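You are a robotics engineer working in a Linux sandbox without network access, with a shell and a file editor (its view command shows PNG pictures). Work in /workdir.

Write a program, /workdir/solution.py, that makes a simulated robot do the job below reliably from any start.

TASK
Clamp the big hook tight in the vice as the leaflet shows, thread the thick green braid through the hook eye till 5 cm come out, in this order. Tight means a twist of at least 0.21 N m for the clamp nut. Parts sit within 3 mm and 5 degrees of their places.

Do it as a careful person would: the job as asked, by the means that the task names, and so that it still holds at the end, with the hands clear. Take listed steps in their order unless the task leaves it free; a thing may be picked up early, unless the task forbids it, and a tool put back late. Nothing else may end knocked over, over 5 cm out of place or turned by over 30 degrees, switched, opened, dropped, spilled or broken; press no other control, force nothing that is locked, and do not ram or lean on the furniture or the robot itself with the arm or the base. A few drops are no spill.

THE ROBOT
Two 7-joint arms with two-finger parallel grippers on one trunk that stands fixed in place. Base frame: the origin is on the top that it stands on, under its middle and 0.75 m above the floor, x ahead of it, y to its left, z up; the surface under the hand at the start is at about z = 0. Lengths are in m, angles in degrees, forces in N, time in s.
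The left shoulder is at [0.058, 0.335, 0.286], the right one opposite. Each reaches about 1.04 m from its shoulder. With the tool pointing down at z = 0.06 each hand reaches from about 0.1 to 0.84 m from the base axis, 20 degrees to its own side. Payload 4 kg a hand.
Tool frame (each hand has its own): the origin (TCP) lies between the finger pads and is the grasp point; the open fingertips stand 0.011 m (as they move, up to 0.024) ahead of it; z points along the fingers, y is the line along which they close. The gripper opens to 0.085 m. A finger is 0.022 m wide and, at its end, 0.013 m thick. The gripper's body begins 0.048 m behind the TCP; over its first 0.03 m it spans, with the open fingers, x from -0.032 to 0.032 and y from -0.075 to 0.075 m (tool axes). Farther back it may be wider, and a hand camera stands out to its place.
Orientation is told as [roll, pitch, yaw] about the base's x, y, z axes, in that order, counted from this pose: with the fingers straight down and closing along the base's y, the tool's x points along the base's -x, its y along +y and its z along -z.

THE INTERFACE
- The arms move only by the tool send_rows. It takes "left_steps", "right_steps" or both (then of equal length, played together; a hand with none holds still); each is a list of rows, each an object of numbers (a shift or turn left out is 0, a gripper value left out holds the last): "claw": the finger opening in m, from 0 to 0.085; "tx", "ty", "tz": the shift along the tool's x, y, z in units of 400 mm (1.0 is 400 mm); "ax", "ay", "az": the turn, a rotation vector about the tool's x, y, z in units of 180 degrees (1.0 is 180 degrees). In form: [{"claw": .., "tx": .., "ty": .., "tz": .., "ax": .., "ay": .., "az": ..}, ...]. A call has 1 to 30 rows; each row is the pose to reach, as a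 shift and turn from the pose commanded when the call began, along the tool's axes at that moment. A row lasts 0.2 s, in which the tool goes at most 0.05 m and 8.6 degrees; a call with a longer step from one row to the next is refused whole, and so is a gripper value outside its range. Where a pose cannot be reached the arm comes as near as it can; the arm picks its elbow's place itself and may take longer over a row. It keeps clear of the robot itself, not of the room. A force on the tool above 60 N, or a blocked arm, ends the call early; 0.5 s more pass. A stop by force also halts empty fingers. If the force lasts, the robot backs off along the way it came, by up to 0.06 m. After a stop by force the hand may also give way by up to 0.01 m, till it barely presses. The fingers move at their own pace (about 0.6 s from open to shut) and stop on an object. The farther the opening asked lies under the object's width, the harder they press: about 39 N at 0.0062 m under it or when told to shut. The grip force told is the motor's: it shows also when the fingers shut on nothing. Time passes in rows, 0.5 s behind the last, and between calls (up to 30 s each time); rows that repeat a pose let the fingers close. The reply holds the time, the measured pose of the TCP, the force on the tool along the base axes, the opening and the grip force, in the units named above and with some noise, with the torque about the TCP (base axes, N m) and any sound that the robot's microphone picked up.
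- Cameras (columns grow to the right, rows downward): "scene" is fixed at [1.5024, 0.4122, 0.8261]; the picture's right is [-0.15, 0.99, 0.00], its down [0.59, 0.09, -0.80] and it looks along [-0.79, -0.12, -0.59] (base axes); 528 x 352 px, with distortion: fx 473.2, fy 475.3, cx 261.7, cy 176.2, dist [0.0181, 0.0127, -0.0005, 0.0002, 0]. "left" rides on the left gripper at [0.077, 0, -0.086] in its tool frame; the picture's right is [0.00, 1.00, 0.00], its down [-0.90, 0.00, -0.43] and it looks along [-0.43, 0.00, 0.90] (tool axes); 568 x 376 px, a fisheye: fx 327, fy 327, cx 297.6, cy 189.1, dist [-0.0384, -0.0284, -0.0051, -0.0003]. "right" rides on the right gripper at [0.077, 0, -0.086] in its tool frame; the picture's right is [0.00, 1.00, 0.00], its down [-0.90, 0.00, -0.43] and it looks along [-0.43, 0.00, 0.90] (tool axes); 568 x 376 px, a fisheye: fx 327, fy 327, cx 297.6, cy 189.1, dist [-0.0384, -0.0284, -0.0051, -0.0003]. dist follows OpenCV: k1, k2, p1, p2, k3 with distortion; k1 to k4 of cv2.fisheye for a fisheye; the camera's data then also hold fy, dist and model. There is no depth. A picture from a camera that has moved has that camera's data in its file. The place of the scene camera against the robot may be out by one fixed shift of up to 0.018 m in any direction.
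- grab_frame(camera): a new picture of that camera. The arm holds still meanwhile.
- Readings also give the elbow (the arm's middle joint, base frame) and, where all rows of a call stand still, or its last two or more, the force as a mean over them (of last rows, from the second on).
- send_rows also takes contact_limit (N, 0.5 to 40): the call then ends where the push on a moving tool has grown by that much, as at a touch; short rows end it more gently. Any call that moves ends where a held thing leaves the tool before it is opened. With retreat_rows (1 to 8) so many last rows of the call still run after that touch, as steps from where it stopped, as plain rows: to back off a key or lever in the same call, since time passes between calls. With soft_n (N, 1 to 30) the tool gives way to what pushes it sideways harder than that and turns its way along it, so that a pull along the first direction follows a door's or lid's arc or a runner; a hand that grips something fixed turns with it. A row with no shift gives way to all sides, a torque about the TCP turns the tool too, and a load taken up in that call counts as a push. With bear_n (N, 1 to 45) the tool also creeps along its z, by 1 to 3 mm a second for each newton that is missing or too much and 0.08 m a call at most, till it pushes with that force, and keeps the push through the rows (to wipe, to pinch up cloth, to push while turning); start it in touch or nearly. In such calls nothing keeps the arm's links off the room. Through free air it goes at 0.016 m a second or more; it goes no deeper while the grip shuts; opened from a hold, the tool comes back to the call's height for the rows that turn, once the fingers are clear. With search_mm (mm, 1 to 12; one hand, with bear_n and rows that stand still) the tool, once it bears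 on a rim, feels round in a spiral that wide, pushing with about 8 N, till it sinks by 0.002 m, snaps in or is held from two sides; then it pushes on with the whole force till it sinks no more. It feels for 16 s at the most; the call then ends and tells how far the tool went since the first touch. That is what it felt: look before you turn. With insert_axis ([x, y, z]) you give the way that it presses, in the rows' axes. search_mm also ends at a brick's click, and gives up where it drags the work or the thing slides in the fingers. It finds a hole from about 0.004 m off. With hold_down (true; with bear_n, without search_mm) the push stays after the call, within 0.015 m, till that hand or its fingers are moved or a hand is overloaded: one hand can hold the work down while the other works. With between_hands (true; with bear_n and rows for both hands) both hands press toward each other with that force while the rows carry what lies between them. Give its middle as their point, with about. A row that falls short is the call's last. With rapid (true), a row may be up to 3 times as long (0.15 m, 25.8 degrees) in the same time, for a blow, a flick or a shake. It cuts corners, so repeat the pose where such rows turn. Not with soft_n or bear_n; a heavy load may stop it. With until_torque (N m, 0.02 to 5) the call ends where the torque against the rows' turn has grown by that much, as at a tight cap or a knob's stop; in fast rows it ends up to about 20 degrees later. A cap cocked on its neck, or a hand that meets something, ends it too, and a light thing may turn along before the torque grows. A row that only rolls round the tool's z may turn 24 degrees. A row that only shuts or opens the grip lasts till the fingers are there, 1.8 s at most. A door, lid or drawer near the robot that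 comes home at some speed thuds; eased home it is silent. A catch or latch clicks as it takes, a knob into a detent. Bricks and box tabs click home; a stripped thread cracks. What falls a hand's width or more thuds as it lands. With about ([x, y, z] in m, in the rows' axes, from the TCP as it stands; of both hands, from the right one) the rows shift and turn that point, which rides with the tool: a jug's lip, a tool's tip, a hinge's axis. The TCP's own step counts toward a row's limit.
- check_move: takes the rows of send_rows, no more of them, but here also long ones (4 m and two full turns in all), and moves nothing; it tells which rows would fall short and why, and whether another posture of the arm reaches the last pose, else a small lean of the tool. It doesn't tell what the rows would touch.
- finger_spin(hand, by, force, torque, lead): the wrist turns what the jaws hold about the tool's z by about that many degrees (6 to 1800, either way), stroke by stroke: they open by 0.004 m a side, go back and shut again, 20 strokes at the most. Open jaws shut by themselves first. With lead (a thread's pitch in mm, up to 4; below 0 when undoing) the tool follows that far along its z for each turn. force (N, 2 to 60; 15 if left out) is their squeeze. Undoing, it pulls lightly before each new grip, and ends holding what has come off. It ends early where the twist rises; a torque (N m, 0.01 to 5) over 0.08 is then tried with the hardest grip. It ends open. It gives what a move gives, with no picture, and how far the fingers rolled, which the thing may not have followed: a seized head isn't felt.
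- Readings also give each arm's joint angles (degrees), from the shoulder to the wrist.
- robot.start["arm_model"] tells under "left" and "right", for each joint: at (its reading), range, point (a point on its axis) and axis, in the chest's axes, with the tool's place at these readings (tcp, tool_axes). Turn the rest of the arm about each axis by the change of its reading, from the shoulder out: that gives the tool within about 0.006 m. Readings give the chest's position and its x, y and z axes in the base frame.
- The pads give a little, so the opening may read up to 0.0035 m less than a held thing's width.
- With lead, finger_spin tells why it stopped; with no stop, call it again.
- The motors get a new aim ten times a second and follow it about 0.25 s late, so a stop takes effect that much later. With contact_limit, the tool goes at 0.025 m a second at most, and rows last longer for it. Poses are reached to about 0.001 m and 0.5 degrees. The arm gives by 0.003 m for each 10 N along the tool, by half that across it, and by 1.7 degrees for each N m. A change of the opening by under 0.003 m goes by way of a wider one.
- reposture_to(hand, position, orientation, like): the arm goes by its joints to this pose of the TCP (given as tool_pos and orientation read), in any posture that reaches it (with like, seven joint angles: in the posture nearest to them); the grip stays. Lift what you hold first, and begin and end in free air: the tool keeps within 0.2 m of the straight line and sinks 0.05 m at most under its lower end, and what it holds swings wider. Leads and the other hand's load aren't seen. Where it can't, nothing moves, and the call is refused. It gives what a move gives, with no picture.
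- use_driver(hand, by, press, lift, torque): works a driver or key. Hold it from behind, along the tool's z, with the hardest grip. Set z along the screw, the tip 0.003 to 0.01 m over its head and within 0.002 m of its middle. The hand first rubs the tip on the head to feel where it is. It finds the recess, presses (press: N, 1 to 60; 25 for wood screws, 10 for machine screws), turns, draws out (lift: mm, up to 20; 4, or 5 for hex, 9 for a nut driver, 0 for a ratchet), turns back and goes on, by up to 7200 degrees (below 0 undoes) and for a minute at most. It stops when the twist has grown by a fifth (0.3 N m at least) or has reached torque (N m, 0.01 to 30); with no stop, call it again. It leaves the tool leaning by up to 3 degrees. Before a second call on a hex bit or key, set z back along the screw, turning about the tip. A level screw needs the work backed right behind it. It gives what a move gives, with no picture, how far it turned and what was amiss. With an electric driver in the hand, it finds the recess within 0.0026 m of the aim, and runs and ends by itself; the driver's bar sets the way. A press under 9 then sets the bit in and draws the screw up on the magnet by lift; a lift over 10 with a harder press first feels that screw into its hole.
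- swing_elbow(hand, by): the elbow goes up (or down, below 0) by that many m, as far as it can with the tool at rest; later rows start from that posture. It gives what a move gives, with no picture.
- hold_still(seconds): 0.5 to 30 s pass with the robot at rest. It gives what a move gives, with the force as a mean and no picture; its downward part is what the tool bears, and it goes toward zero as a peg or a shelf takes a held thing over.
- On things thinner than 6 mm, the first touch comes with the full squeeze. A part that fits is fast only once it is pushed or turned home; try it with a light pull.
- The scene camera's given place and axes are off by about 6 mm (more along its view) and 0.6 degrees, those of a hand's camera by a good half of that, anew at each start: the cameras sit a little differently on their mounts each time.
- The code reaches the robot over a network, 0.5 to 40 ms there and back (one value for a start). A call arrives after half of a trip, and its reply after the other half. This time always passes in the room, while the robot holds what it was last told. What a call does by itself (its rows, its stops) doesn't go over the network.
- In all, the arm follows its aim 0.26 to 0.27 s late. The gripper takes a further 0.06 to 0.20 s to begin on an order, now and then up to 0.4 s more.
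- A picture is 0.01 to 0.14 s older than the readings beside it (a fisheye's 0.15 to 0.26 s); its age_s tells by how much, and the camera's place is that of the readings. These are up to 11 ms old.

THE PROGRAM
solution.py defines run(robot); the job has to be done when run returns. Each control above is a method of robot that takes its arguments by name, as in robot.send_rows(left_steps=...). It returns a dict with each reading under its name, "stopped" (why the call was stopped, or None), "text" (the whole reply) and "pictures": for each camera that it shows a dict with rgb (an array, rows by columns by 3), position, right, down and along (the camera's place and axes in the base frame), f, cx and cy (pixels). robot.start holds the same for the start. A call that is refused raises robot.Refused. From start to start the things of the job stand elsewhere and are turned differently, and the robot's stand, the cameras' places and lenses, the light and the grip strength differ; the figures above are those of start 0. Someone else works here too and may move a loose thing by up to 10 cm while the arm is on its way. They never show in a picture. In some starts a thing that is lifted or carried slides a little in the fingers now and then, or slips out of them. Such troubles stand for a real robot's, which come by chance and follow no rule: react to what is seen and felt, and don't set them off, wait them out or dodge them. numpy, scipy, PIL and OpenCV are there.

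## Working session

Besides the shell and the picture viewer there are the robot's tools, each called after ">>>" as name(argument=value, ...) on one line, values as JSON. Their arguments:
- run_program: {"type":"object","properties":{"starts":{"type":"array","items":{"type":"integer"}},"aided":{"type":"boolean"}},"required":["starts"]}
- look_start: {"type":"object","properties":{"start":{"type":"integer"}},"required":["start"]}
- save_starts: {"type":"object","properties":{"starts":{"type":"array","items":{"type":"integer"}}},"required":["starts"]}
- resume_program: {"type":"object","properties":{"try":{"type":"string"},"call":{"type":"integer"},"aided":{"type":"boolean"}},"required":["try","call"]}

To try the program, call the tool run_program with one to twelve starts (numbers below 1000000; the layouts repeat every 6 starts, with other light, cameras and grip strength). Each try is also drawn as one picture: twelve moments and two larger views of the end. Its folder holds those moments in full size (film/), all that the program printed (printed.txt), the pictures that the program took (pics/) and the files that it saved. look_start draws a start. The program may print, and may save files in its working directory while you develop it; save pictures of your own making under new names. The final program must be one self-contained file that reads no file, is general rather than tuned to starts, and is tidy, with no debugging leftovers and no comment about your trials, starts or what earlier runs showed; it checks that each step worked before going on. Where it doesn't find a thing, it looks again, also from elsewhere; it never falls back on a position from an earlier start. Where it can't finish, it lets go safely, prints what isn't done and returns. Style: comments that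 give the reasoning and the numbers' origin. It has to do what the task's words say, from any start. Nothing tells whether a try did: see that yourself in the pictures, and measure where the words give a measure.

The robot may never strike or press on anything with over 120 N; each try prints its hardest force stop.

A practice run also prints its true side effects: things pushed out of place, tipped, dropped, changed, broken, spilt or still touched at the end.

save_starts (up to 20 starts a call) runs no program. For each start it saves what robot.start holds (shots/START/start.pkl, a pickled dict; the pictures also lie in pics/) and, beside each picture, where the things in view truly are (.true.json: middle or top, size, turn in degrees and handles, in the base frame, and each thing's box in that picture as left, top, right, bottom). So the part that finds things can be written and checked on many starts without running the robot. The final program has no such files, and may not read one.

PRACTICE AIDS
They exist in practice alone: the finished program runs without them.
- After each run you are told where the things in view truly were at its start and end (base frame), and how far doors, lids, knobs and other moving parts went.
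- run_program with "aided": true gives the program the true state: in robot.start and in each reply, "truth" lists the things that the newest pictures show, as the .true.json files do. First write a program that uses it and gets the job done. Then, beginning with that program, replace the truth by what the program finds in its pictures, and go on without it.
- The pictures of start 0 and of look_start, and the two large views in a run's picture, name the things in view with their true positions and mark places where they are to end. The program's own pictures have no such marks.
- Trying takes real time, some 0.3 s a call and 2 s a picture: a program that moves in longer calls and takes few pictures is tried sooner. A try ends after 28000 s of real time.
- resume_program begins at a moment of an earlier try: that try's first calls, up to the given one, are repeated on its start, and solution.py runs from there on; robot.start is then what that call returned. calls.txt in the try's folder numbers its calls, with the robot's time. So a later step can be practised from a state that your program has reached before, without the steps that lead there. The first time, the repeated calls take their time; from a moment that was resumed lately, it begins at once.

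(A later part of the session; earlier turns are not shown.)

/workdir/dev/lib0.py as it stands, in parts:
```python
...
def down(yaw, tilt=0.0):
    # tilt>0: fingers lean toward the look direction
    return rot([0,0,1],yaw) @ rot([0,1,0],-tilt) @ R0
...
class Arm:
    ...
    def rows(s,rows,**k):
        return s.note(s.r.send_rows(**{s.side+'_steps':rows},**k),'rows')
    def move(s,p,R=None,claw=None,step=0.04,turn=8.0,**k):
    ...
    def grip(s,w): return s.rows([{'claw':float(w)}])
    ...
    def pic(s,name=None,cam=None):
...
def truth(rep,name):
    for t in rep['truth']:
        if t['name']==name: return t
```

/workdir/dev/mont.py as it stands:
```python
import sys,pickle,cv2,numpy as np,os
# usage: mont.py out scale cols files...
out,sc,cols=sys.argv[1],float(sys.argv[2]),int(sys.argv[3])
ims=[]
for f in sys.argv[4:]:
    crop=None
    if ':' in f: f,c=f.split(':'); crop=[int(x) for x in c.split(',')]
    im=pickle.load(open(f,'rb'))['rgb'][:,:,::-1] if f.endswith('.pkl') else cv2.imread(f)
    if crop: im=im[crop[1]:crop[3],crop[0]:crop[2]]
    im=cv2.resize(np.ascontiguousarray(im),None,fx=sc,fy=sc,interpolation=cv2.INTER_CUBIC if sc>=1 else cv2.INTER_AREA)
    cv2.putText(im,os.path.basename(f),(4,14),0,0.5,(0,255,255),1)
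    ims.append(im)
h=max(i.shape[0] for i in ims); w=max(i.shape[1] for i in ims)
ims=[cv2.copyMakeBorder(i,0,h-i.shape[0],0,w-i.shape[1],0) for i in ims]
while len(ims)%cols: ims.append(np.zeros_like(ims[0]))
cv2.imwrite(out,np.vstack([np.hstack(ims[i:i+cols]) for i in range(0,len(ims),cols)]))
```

View /workdir/v/a.png

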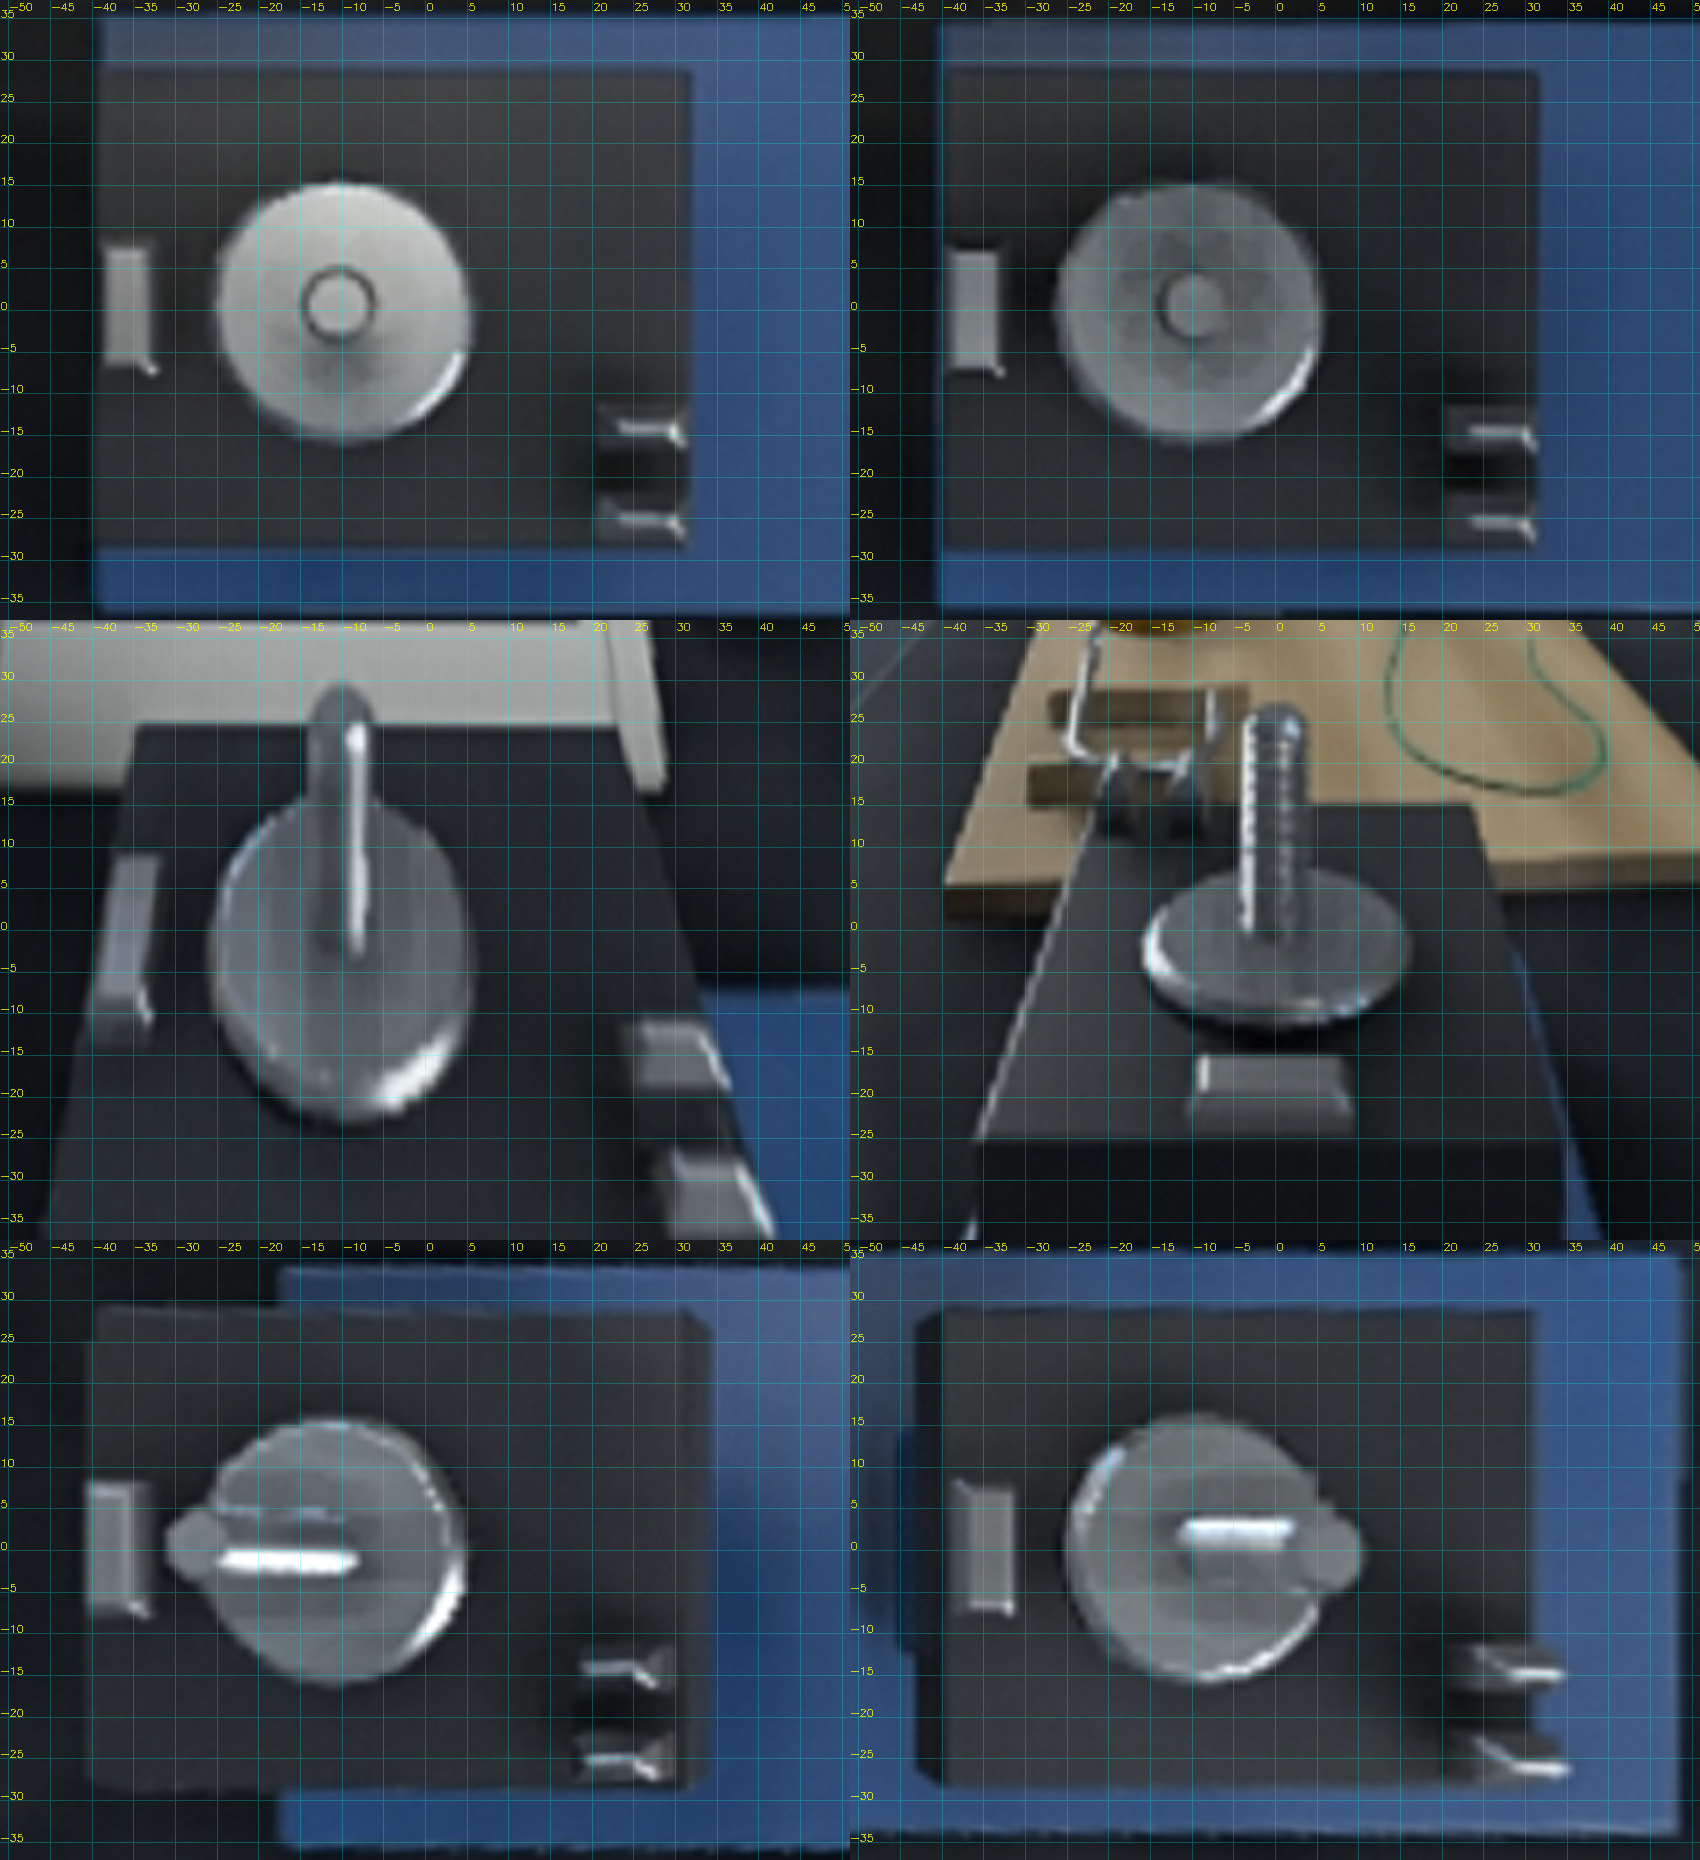

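View /workdir/v/b.png

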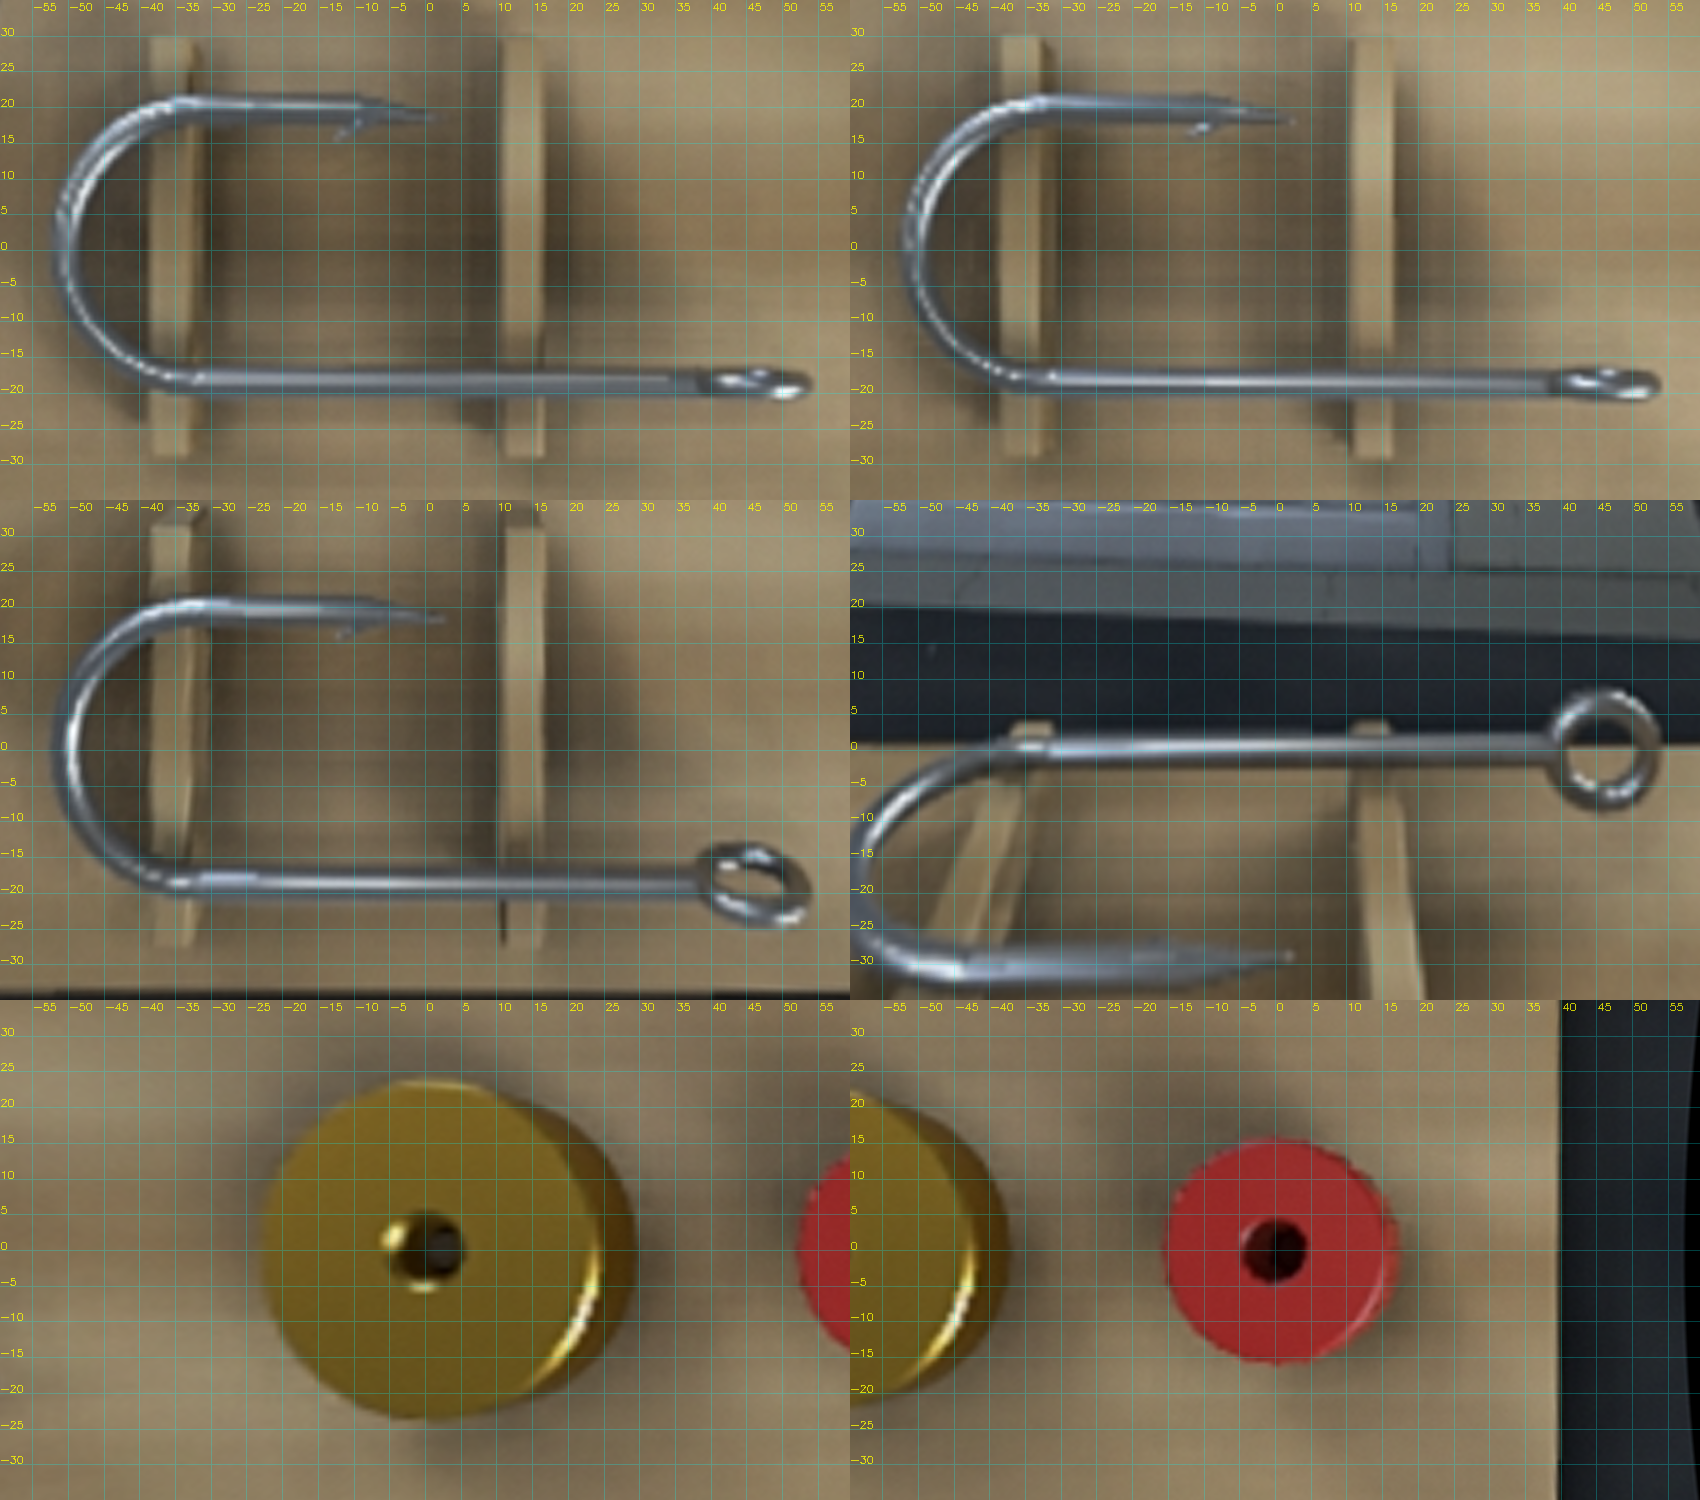

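```bash
cd /workdir/dev && cat >> lib0.py <<'EOF'
def _fine(s,p,R,tol=0.0004,n=4):
    for i in range(n):
        e=np.asarray(p)-s.p; w=Rot.from_matrix(s.R.T@R).as_rotvec()
        if np.linalg.norm(e)<tol and np.degrees(np.linalg.norm(w))<0.35: break
        d=s.R.T@e/0.4; w=w/np.pi
        s.rows([dict(zip(('tx','ty','tz','ax','ay','az'),[float(x) for x in np.r_[d,w]]))]*3)
Arm.fine=_fine
Z=np.array([0,0,1.])
def uv(deg):
    a=np.radians(deg); return np.array([np.cos(a),np.sin(a),0]),np.array([-np.sin(a),np.cos(a),0])
EOF
cat > e3.py <<'EOF'
def run(robot):
    st={'last':robot.start}; L=Arm(robot,'left',st); Rr=Arm(robot,'right',st)
    T=lambda n:truth(robot.start,n)
    u,v=uv(45); stud=np.array([0.495,0.177,0])-0.0353*u
    Rr.move([0.4,-0.25,0.33],down(-60))
    hk=T('big hook'); hu,hv=uv(hk['yaw']); bend=np.array(hk['centre'])-0.0325*hu+0.0005*hv
    g=bend+0.062*hu-0.0193*hv; g[2]=0.023+0.024-0.008
    L.move([0.62,0.35,0.22],down(-160)); R=down(hk['yaw']-360)
    L.move(g+0.06*Z,R,claw=0.025); L.pic('h0')
    L.move(g,R,step=0.01); L.fine(g,R); L.pic('h1'); L.grip(0); L.pic('h2')
    L.move(g+0.12*Z,R,step=0.02); L.pic('h3')
    R=down(45-360); g=stud+0.062*u-0.0193*v+(0.077+0.016)*Z
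    L.move(g+0.06*Z,R); L.pic('h4')
    L.move(g+0.015*Z,R,step=0.01); L.fine(g+0.015*Z,R); L.pic('h5')
    L.move(g-0.004*Z,R,step=0.002,contact_limit=4); print(st['last']['text']); L.pic('h6')
    L.grip(0.02); L.move(g+0.07*Z,R,step=0.02); print(L.pic('h7')['truth'])
    # disc
    d=np.array(T('clamp disc')['centre']); R=down(-180)
    g=d.copy(); g[2]=0.009+0.0215+0.0015
    L.move(g+0.13*Z,R,claw=0.07); L.move(g+0.05*Z,R); L.pic('d0'); L.move(g,R,step=0.01); L.fine(g,R); L.grip(0); L.pic('d1')
    L.move(g+0.14*Z,R,step=0.02); L.pic('d2')
    g=stud+(0.106+0.023)*Z
    L.move(g+0.04*Z,R); L.pic('d3'); L.move(g+0.004*Z,R,step=0.01); L.fine(g+0.004*Z,R); L.pic('d4')
    L.move(g-0.032*Z,R,step=0.003,contact_limit=4); print(st['last']['text']); L.pic('d5')
    L.grip(0.065); L.move(g+0.05*Z,R,step=0.02); print(L.pic('d6')['truth'])
    # nut
    d=np.array(T('clamp nut')['centre']); R=down(-175,-8)
    g=d.copy(); g[2]=0.013; g-=R[:,2]*0.0235
    L.move(g+0.13*Z,R,claw=0.055); L.move(g+0.05*Z,R); L.pic('n0'); L.move(g,R,step=0.01); L.fine(g,R); L.grip(0); L.pic('n1')
    L.move(g+0.14*Z,R,step=0.02); L.pic('n2')
    g=stud+(0.106+0.004)*Z-R[:,2]*0.0235
    L.move(g+0.04*Z,R); L.pic('n3'); L.move(g+0.004*Z,R,step=0.01); L.fine(g+0.004*Z,R); L.pic('n4')
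    L.move(g-0.02*Z,R,step=0.002,contact_limit=4); print(st['last']['text']); print(L.pic('n5')['truth'])
    L.grip(0.05); print(L.pic('n6')['truth'])
    L.move(g+0.04*Z,down(-175),step=0.02); print(L.pic('n7')['truth'])
EOF
cat lib0.py e3.py > ../solution.py
```

```text
(no output)
```

>>> run_program(starts=[0], aided=true)

```text
start 0: the program ran to its end; ended at 116 s after 100 calls; force stops 0; side effects: none; picture: runs/004_start0/film.png
truly, at the start (base frame, m): big hook middle [0.658, 0.279, 0.023], turned 40.0 degrees; clamp disc middle [0.746, 0.354, 0.015], turned 40.0 degrees; clamp nut middle [0.8, 0.399, 0.019], turned 40.0 degrees; thick green braid middle [0.634, 0.391, 0.012]; hook eye top [0.705, 0.294, 0.023], turned 40.0 degrees; rubber stamp middle [0.431, 0.629, 0.039], turned 135.0 degrees; vice leaflet middle [0.24, 0.184, 0.133], turned 45.0 degrees; lid middle [0.279, 0.633, 0.059], turned 45.0 degrees; batch card middle [0.527, 0.647, 0.0], turned 45.0 degrees; tying vice middle [0.495, 0.177, 0.053], turned 45.0 degrees; kitchen scale middle [0.417, 0.445, 0.009], turned 45.0 degrees; batch card middle [0.601, 0.566, 0.0], turned 49.0 degrees; ink pad middle [0.453, 0.742, 0.008], turned 45.0 degrees; kitchen scale tare button middle [0.517, 0.423, 0.019], slid to -0.0 (shut 0.0, open 0.002); rig tub middle [0.279, 0.633, 0.03], turned 45.0 degrees; ink pad lid middle [0.401, 0.794, 0.016], turned to 180.0 degrees (shut 0.0, open 180.0)
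truly, at the end (base frame, m): big hook middle [0.492, 0.175, 0.078], turned 45.0 degrees; clamp disc middle [0.47, 0.153, 0.086], turned 40.0 degrees; clamp nut middle [0.47, 0.152, 0.109], turned 41.0 degrees; thick green braid middle [0.633, 0.391, 0.012]; hook eye top [0.537, 0.194, 0.078], turned 45.0 degrees; tying vice middle [0.495, 0.177, 0.053], turned 45.0 degrees; vice leaflet middle [0.24, 0.184, 0.133], turned 45.0 degrees; kitchen scale tare button middle [0.517, 0.423, 0.019], slid to -0.0 (shut 0.0, open 0.002); kitchen scale middle [0.417, 0.445, 0.009], turned 45.0 degrees; vice parts board middle [0.68, 0.37, 0.011], turned 40.0 degrees
truly, parts that move: kitchen scale tare button slides from 0 (shut) to 2 (open) mm: -0 at the start, -0 to -0 on the way, -0 at the end; ink pad lid turns from 0 (shut) to 180 (open) degrees: 180 at the start, 180 to 180 on the way, 180 at the end; hook box lid turns from 0 (shut) to 160 (open) degrees: -0 at the start, -0 to -0 on the way, -0 at the end
], 'size': [0.15, 0.095, 0.106], 'yaw': 45.0, 'tilt': 0, 'foot_top_z': [0.0, 0.106]}, {'name': 'vice leaflet', 'centre': [0.24, 0.184, 0.133], 'size': [0.42, 0.193, 0.265], 'yaw': 45.0, 'tilt': 0, 'foot_top_z': [0.0, 0.265]}, {'name': 'kitchen scale tare button', 'centre': [0.517, 0.423, 0.019], 'handles': [[0.517, 0.423, 0.021]], 'moves': 'slides', 'axis': [0.0, 0.0, -1.0], 'now': -0.0, 'shut_open': [0.0, 0.002]}, {'name': 'kitchen scale', 'centre': [0.417, 0.445, 0.009], 'size': [0.17, 0.22, 0.018], 'yaw': 45.0, 'tilt': 0, 'foot_top_z': [0.0, 0.018]}, {'name': 'vice parts board', 'centre': [0.68, 0.37, 0.011], 'size': [0.3, 0.2, 0.021], 'yaw': 40.0, 'tilt': 0, 'foot_top_z': [0.0, 0.021]}]
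rows left t 114.5 p [0.4664, 0.1519, 0.1726] o [-0.3, -0.1, -175.1] F [-0.2, 0.1, -0.2] T [0.0, 0.03, 0.0] w 0.0499 0.0 q [11.9, 27.7, -16.9, 98.1, 9.7, 55.8, -37.5] stop None []
still left t 115.6 p [0.4664, 0.152, 0.1726] o [-0.3, -0.1, -175.1] F [0.0, -0.7, 0.1] T [0.0, 0.01, 0.03] w 0.0499 0.0 q [12.0, 27.7, -16.9, 98.0, 9.7, 55.9, -37.5] stop None []
[{'name': 'big hook', 'centre': [0.492, 0.175, 0.078], 'size': [0.107, 0.044, 0.018], 'yaw': 45.0, 'tilt': 0, 'foot_top_z': [0.069, 0.087]}, {'name': 'clamp disc', 'centre': [0.47, 0.153, 0.086], 'size': [0.048, 0.048, 0.012], 'yaw': 40.0, 'tilt': 0, 'foot_top_z': [0.08, 0.092]}, {'name': 'clamp nut', 'centre': [0.47, 0.152, 0.109], 'size': [0.032, 0.032, 0.019], 'yaw': 41.0, 'tilt': 0, 'foot_top_z': [0.1, 0.119]}, {'name': 'thick green braid', 'centre': [0.633, 0.391, 0.012], 'corners': [[0.552, 0.347, 0.01], [0.578, 0.324, 0.01], [0.749, 0.484, 0.021], [0.749, 0.484, 0.021]], 'top_z': 0.022}, {'name': 'hook eye', 'top': [0.537, 0.194, 0.078], 'size': [0.01, 0.01], 'yaw': 45.0}, {'name': 'tying vice', 'centre': [0.495, 0.177, 0.053], 'size': [0.15, 0.095, 0.106], 'yaw': 45.0, 'tilt': 0, 'foot_top_z': [0.0, 0.106]}, {'name': 'vice leaflet', 'centre': [0.24, 0.184, 0.133], 'size': [0.42, 0.193, 0.265], 'yaw': 45.0, 'tilt': 0, 'foot_top_z': [0.0, 0.265]}, {'name': 'kitchen scale tare button', 'centre': [0.517, 0.423, 0.019], 'handles': [[0.517, 0.423, 0.021]], 'moves': 'slides', 'axis': [0.0, 0.0, -1.0], 'now': -0.0, 'shut_open': [0.0, 0.002]}, {'name': 'kitchen scale', 'centre': [0.417, 0.445, 0.009], 'size': [0.17, 0.22, 0.018], 'yaw': 45.0, 'tilt': 0, 'foot_top_z': [0.0, 0.018]}, {'name': 'vice parts board', 'centre': [0.68, 0.37, 0.011], 'size': [0.3, 0.2, 0.021], 'yaw': 40.0, 'tilt': 0, 'foot_top_z': [0.0, 0.021]}]
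```

```bash
cd /workdir; D=runs/004_start0; grep -v '^\[' $D/printed.txt | grep -v '^right\|^chest\|^left_[eojtw]\|^still' | cut -c1-220; python3 dev/mont.py v/a.png 1 3 $D/h[0-7].pkl $D/d[0-3].pkl;  python3 dev/mont.py v/b.png 1 3 $D/d[4-6].pkl $D/n*.pkl
```

```text
rows right t 2.2 p [0.3983, -0.251, 0.3302] o [0.2, -0.1, -60.1] F [-0.5, 0.5, 0.0] T [0.04, 0.01, -0.03] w 0.0853 0.0 q [28.4, 5.0, 17.0, 97.1, -1.4, 77.9, 108.8] stop None []
rows left t 7.0 p [0.6198, 0.3497, 0.2201] o [-0.3, -0.1, -160.0] F [0.1, 0.4, -0.3] T [0.03, -0.02, -0.01] w 0.085 0.1 q [-9.2, 39.0, -14.0, 67.7, 9.3, 74.5, -24.3] stop None []
rows left t 11.5 p [0.693, 0.2836, 0.0996] o [-0.2, 0.1, 39.7] F [-0.5, 0.4, 0.0] T [0.03, 0.02, 0.02] w 0.0248 0.0 q [-13.1, 62.4, -46.5, 56.5, 41.5, 75.2, 114.7] stop None []
rows left t 14.7 p [0.6919, 0.2837, 0.0388] o [-0.1, 0.1, 40.2] F [-0.6, 0.2, -0.4] T [-0.02, 0.02, 0.0] w 0.0248 0.1 q [-13.1, 66.3, -44.2, 59.7, 43.1, 68.5, 112.7] stop None []
rows left t 15.8 p [0.6927, 0.2841, 0.0389] o [-0.1, 0.1, 40.2] F [-0.5, 0.0, 0.4] T [-0.01, -0.01, -0.02] w 0.0252 0.0 q [-13.0, 66.4, -44.2, 59.4, 43.1, 68.7, 112.8] stop None []
rows left t 17.0 p [0.693, 0.2829, 0.0391] o [0.3, -0.2, 39.7] F [-0.4, -0.1, 0.4] T [0.03, -0.01, 0.0] w 0.0248 0.0 q [-12.5, 66.5, -44.0, 59.1, 43.4, 69.0, 113.0] stop None []
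rows left t 18.1 p [0.6929, 0.2834, 0.0391] o [-0.1, 0.1, 40.2] F [-0.6, -0.3, 0.5] T [0.0, -0.02, -0.04] w 0.0253 0.2 q [-12.9, 66.4, -44.2, 59.4, 43.1, 68.7, 112.8] stop None []
rows left t 20.4 p [0.6928, 0.2833, 0.0389] o [-0.1, 0.1, 40.2] F [-0.6, 0.1, 0.6] T [0.0, 0.04, 0.01] w 0.004 34.7 q [-12.9, 66.4, -44.2, 59.4, 43.1, 68.7, 112.8] stop None []
rows left t 23.6 p [0.6919, 0.2828, 0.1587] o [-0.1, 0.1, 40.1] F [0.0, 0.2, -0.6] T [-0.01, -0.04, -0.01] w 0.004 34.9 q [-12.0, 58.5, -46.2, 52.0, 38.3, 81.7, 116.8] stop None []
rows left t 26.3 p [0.5257, 0.1826, 0.1535] o [0.2, -0.4, 44.5] F [-0.1, 0.8, 0.0] T [-0.06, 0.0, 0.06] w 0.004 35.5 q [-10.7, 42.5, -48.8, 90.0, 35.0, 63.9, 88.9] stop None []
rows left t 29.0 p [0.5286, 0.182, 0.1075] o [-0.2, 0.1, 45.0] F [-0.2, -1.2, -0.5] T [0.0, 0.02, 0.0] w 0.004 34.2 q [-9.7, 46.1, -46.1, 92.7, 37.8, 57.7, 86.5] stop None []
rows left t 30.2 p [0.5274, 0.1832, 0.1085] o [-0.2, 0.1, 45.0] F [-0.5, 0.5, 0.4] T [0.01, 0.0, 0.03] w 0.004 35.3 q [-9.9, 45.9, -46.2, 92.9, 37.7, 57.7, 86.6] stop None []
rows left t 31.3 p [0.5276, 0.1823, 0.1074] o [0.2, -0.3, 45.5] F [-0.3, 0.0, -0.8] T [0.0, -0.04, 0.0] w 0.004 34.9 q [-9.2, 46.0, -45.7, 92.7, 37.8, 58.0, 85.7] stop None []
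rows left t 32.5 p [0.5278, 0.1813, 0.1078] o [-0.2, 0.0, 45.0] F [-0.1, -0.1, -0.4] T [-0.02, 0.01, -0.02] w 0.004 34.6 q [-9.6, 46.0, -46.1, 92.8, 37.7, 57.6, 86.4] stop None []
rows left t 33.6 p [0.5279, 0.1823, 0.1088] o [0.5, 0.1, 45.0] F [0.4, -0.6, -0.4] T [0.0, -0.04, -0.01] w 0.004 34.5 q [-9.3, 46.2, -46.0, 92.1, 37.5, 58.8, 86.7] stop None []
rows left t 37.2 p [0.5272, 0.1817, 0.0938] o [-0.1, 0.1, 45.0] F [-1.4, -0.2, 1.2] T [0.0, 0.04, -0.03] w 0.004 34.9 q [-9.1, 47.1, -45.1, 93.7, 38.7, 55.9, 85.6] stop stopped in row 9 (left hand): the force on the tool
clock: 37.2
left_contact_force: [-1.4, -0.2, 1.2]
left_grasp_force: 34.9
left joints allow a turn about the tool's z of: [110.0, -340.0]
stopped in row 9 (left hand): the force on the tool changed by as much as was asked; the commanded pose now lies on the row's line, as far along as the tool got
rows left t 39.3 p [0.5276, 0.1825, 0.094] o [-0.2, 0.1, 44.7] F [-0.3, 0.4, 0.6] T [-0.01, 0.0, 0.02] w 0.02 0.1 q [-9.3, 47.1, -45.2, 93.7, 38.8, 55.9, 86.0] stop None []
rows left t 40.7 p [0.526, 0.1816, 0.1625] o [0.0, -0.3, 45.1] F [0.2, 0.1, -0.2] T [0.03, -0.01, 0.03] w 0.02 0.0 q [-10.6, 41.5, -48.6, 89.4, 33.8, 64.6, 89.1] stop None []
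rows left t 45.8 p [0.7483, 0.354, 0.1623] o [0.4, -0.3, -179.9] F [-0.7, 0.3, 0.4] T [0.02, 0.03, 0.02] w 0.0701 0.0 q [-4.9, 64.0, -13.1, 26.7, 11.4, 90.1, -1.0] stop None []
rows left t 47.0 p [0.7436, 0.3549, 0.0806] o [-0.3, 0.0, -180.0] F [-1.0, 0.2, 0.1] T [0.0, -0.04, 0.0] w 0.0701 0.0 q [-6.4, 65.3, -15.3, 39.6, 14.6, 76.3, -3.6] stop None []
rows left t 49.7 p [0.7485, 0.353, 0.0313] o [0.2, 0.0, -180.0] F [1.1, 0.1, -0.3] T [0.02, -0.01, 0.01] w 0.0701 0.1 q [-6.4, 69.3, -14.8, 39.8, 14.4, 72.1, -3.5] stop None []
rows left t 50.8 p [0.7454, 0.3547, 0.0332] o [0.2, 0.0, -180.0] F [-0.3, -0.2, -0.1] T [0.04, 0.0, -0.01] w 0.0701 0.0 q [-6.7, 68.6, -14.9, 41.2, 14.4, 71.4, -3.6] stop None []
rows left t 52.0 p [0.7454, 0.3541, 0.0319] o [-0.3, -0.1, -180.0] F [-0.7, -0.1, 0.2] T [0.01, 0.01, 0.02] w 0.0701 0.0 q [-6.3, 68.7, -14.6, 41.1, 14.6, 71.5, -3.8] stop None []
rows left t 53.1 p [0.7464, 0.354, 0.0318] o [0.0, 0.2, 180.0] F [0.0, -0.5, -0.4] T [0.01, 0.02, 0.01] w 0.0701 0.1 q [-6.5, 68.6, -14.7, 41.3, 14.5, 71.1, -3.7] stop None []
rows left t 54.3 p [0.7465, 0.3537, 0.0329] o [0.0, 0.2, 180.0] F [0.1, 0.3, 0.2] T [0.0, 0.01, 0.01] w 0.0701 0.0 q [-6.5, 68.5, -14.7, 41.3, 14.5, 71.1, -3.7] stop None []
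rows left t 56.0 p [0.7465, 0.3537, 0.0329] o [0.0, 0.2, 180.0] F [-0.2, 0.1, -0.6] T [-0.01, 0.03, 0.03] w 0.0475 38.9 q [-6.5, 68.6, -14.8, 41.3, 14.5, 71.1, -3.7] stop None []
rows left t 59.1 p [0.7437, 0.3537, 0.1717] o [0.1, -0.1, 179.9] F [-0.4, -0.9, -2.3] T [-0.01, -0.02, -0.01] w 0.0475 38.6 q [-5.3, 62.5, -14.5, 28.7, 12.8, 89.7, -1.6] stop None []
rows left t 62.9 p [0.4694, 0.1546, 0.1688] o [0.1, -0.1, 180.0] F [0.0, -0.1, -1.3] T [-0.02, 0.02, 0.01] w 0.0475 38.4 q [10.0, 28.4, -18.9, 98.3, 10.7, 55.2, -32.9] stop None []
rows left t 65.4 p [0.471, 0.1504, 0.133] o [0.0, -0.1, 179.9] F [0.5, 0.3, -1.6] T [0.01, -0.02, 0.0] w 0.0475 39.5 q [11.4, 31.7, -17.7, 100.4, 12.0, 49.8, -34.3] stop None []
rows left t 66.5 p [0.4697, 0.1517, 0.1331] o [0.0, 0.0, 180.0] F [-0.2, 0.1, -2.3] T [0.01, 0.02, -0.01] w 0.0475 38.8 q [11.2, 31.6, -17.7, 100.7, 12.0, 49.6, -34.3] stop None []
rows left t 67.7 p [0.4698, 0.1517, 0.1336] o [0.0, 0.0, 180.0] F [0.5, 0.1, -1.8] T [0.01, 0.0, -0.01] w 0.0475 39.0 q [11.2, 31.5, -17.7, 100.7, 12.0, 49.7, -34.2] stop None []
rows left t 68.8 p [0.471, 0.1519, 0.1328] o [0.0, -0.1, 180.0] F [0.4, 0.1, -1.5] T [-0.01, -0.02, 0.03] w 0.0475 39.0 q [11.2, 31.7, -17.7, 100.6, 12.0, 49.7, -34.2] stop None []
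rows left t 70.0 p [0.4698, 0.1517, 0.1333] o [0.0, 0.0, 180.0] F [-0.4, 0.2, -1.5] T [0.0, 0.02, 0.01] w 0.0475 38.8 q [11.2, 31.5, -17.7, 100.7, 12.0, 49.7, -34.2] stop None []
rows left t 74.2 p [0.4706, 0.1529, 0.1042] o [-0.1, 0.3, 180.0] F [0.7, -0.5, -2.8] T [0.02, 0.02, -0.03] w 0.0475 38.4 q [12.2, 34.1, -16.4, 102.8, 13.3, 44.7, -35.3] stop stopped in row 12 (left hand): the force on th
clock: 74.2
left_contact_force: [0.7, -0.5, -2.8]
left_grasp_force: 38.4
left joints allow a turn about the tool's z of: [260.0, -210.0]
stopped in row 12 (left hand): the force on the tool changed by as much as was asked; the commanded pose now lies on the row's line, as far along as the tool got
rows left t 76.3 p [0.4708, 0.1528, 0.1047] o [0.0, 0.4, 180.0] F [1.0, 0.1, -0.7] T [-0.05, 0.0, 0.02] w 0.065 0.1 q [12.2, 34.0, -16.4, 102.8, 13.3, 44.7, -35.3] stop None []
rows left t 77.6 p [0.4688, 0.1521, 0.1787] o [0.1, 0.0, 180.0] F [-0.2, -0.7, 1.6] T [-0.01, 0.0, -0.01] w 0.065 0.1 q [10.7, 27.5, -18.3, 97.4, 9.9, 56.6, -32.5] stop None []
rows left t 81.8 p [0.7964, 0.3975, 0.1652] o [-0.1, 7.6, -175.3] F [0.4, 0.0, -0.1] T [0.01, -0.02, 0.01] w 0.0552 0.1 q [-7.1, 66.4, -11.2, 21.1, 10.6, 85.2, -1.6] stop None []
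rows left t 82.9 p [0.7972, 0.3995, 0.0862] o [-0.2, 8.3, -175.0] F [-1.0, -0.4, 0.6] T [-0.02, -0.02, -0.02] w 0.0552 0.2 q [-8.1, 67.4, -10.8, 33.5, 10.8, 71.4, -3.1] stop None []
rows left t 85.8 p [0.7975, 0.3991, 0.0359] o [0.3, 8.3, -174.9] F [-0.3, -0.2, -0.5] T [0.01, 0.01, -0.02] w 0.0552 0.1 q [-9.2, 70.6, -13.7, 36.3, 13.7, 65.8, -4.3] stop None []
rows left t 87.0 p [0.7969, 0.3985, 0.0371] o [-0.2, 7.7, -175.0] F [0.4, -0.4, 0.0] T [0.02, 0.02, 0.01] w 0.0552 0.2 q [-8.8, 70.9, -13.4, 35.1, 13.9, 67.1, -4.4] stop None []
rows left t 88.2 p [0.7969, 0.3984, 0.0358] o [-0.2, 7.7, -175.0] F [-0.6, -0.5, -0.1] T [-0.03, -0.02, 0.01] w 0.0552 0.1 q [-8.8, 71.0, -13.4, 35.1, 13.9, 67.0, -4.4] stop None []
rows left t 89.3 p [0.7959, 0.3985, 0.0369] o [0.3, 8.3, -174.9] F [-0.2, 0.3, -0.2] T [-0.01, 0.02, 0.01] w 0.0552 0.0 q [-9.3, 70.2, -13.6, 37.1, 13.7, 65.5, -4.4] stop None []
rows left t 90.5 p [0.7973, 0.3989, 0.0363] o [0.0, 8.0, -174.9] F [-0.1, -0.7, 0.8] T [0.03, -0.01, -0.02] w 0.0552 0.1 q [-9.0, 70.7, -13.4, 35.8, 13.8, 66.4, -4.4] stop None []
rows left t 92.2 p [0.7971, 0.3992, 0.0359] o [0.1, 8.0, -174.9] F [-0.9, 0.1, 0.8] T [-0.01, 0.0, -0.01] w 0.0316 39.3 q [-9.0, 70.7, -13.4, 35.9, 13.7, 66.3, -4.4] stop None []
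rows left t 95.5 p [0.7957, 0.3985, 0.176] o [0.1, 8.0, -174.9] F [1.0, 0.4, 0.4] T [0.06, 0.03, -0.01] w 0.0316 38.3 q [-7.5, 65.9, -13.1, 20.6, 12.2, 86.0, -2.2] stop None []
rows left t 99.5 p [0.4672, 0.1519, 0.1728] o [-0.4, 7.9, -175.4] F [-0.4, 0.5, 0.8] T [-0.01, 0.02, 0.03] w 0.0316 38.1 q [16.9, 23.5, -13.1, 105.3, 13.7, 46.2, -42.3] stop None []
rows left t 102.1 p [0.4674, 0.1519, 0.1368] o [0.1, 8.2, -174.8] F [-0.3, 0.3, -0.6] T [-0.01, -0.02, 0.0] w 0.0316 38.4 q [16.7, 26.7, -13.3, 108.6, 16.4, 39.4, -45.6] stop None []
rows left t 103.2 p [0.4665, 0.1518, 0.138] o [0.1, 8.3, -174.8] F [0.3, -0.4, -0.6] T [0.0, 0.0, 0.03] w 0.0316 39.2 q [16.7, 26.4, -13.3, 108.8, 16.4, 39.5, -45.7] stop None []
rows left t 104.4 p [0.4665, 0.1518, 0.1377] o [0.2, 7.8, -174.8] F [0.9, -0.7, 0.6] T [0.0, 0.08, -0.01] w 0.0316 38.3 q [16.3, 26.7, -13.6, 108.3, 15.9, 40.1, -45.1] stop None []
rows left t 105.5 p [0.4674, 0.1517, 0.1367] o [-0.3, 7.7, -175.4] F [0.0, -0.3, -0.3] T [-0.01, -0.02, 0.02] w 0.0316 38.4 q [16.7, 27.0, -13.5, 108.0, 16.4, 40.4, -45.1] stop None []
rows left t 106.7 p [0.4666, 0.1525, 0.1376] o [0.1, 8.3, -174.8] F [-0.4, 0.3, 0.3] T [0.0, 0.0, -0.02] w 0.0316 39.0 q [16.6, 26.4, -13.3, 108.8, 16.4, 39.5, -45.5] stop None []
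rows left t 110.0 p [0.4673, 0.152, 0.1257] o [0.2, 8.4, -174.7] F [3.3, -1.2, -0.4] T [-0.05, -0.05, 0.04] w 0.0312 37.6 q [17.2, 27.7, -12.6, 109.7, 17.1, 37.2, -46.4] stop stopped in row 8 (left hand): the force on th
clock: 110.0
left_contact_force: [3.3, -1.2, -0.4]
left_grasp_force: 37.6
left joints allow a turn about the tool's z of: [270.0, -200.0]
stopped in row 8 (left hand): the force on the tool changed by as much as was asked; the commanded pose now lies on the row's line, as far along as the tool got
rows left t 112.1 p [0.4664, 0.151, 0.1261] o [0.1, 8.2, -175.1] F [0.0, -0.2, -0.6] T [-0.02, 0.02, 0.0] w 0.0499 0.0 q [17.3, 27.7, -12.7, 109.5, 17.0, 37.7, -46.2] stop None []
rows left t 114.5 p [0.4664, 0.1519, 0.1726] o [-0.3, -0.1, -175.1] F [-0.2, 0.1, -0.2] T [0.0, 0.03, 0.0] w 0.0499 0.0 q [11.9, 27.7, -16.9, 98.1, 9.7, 55.8, -37.5] stop None []
```

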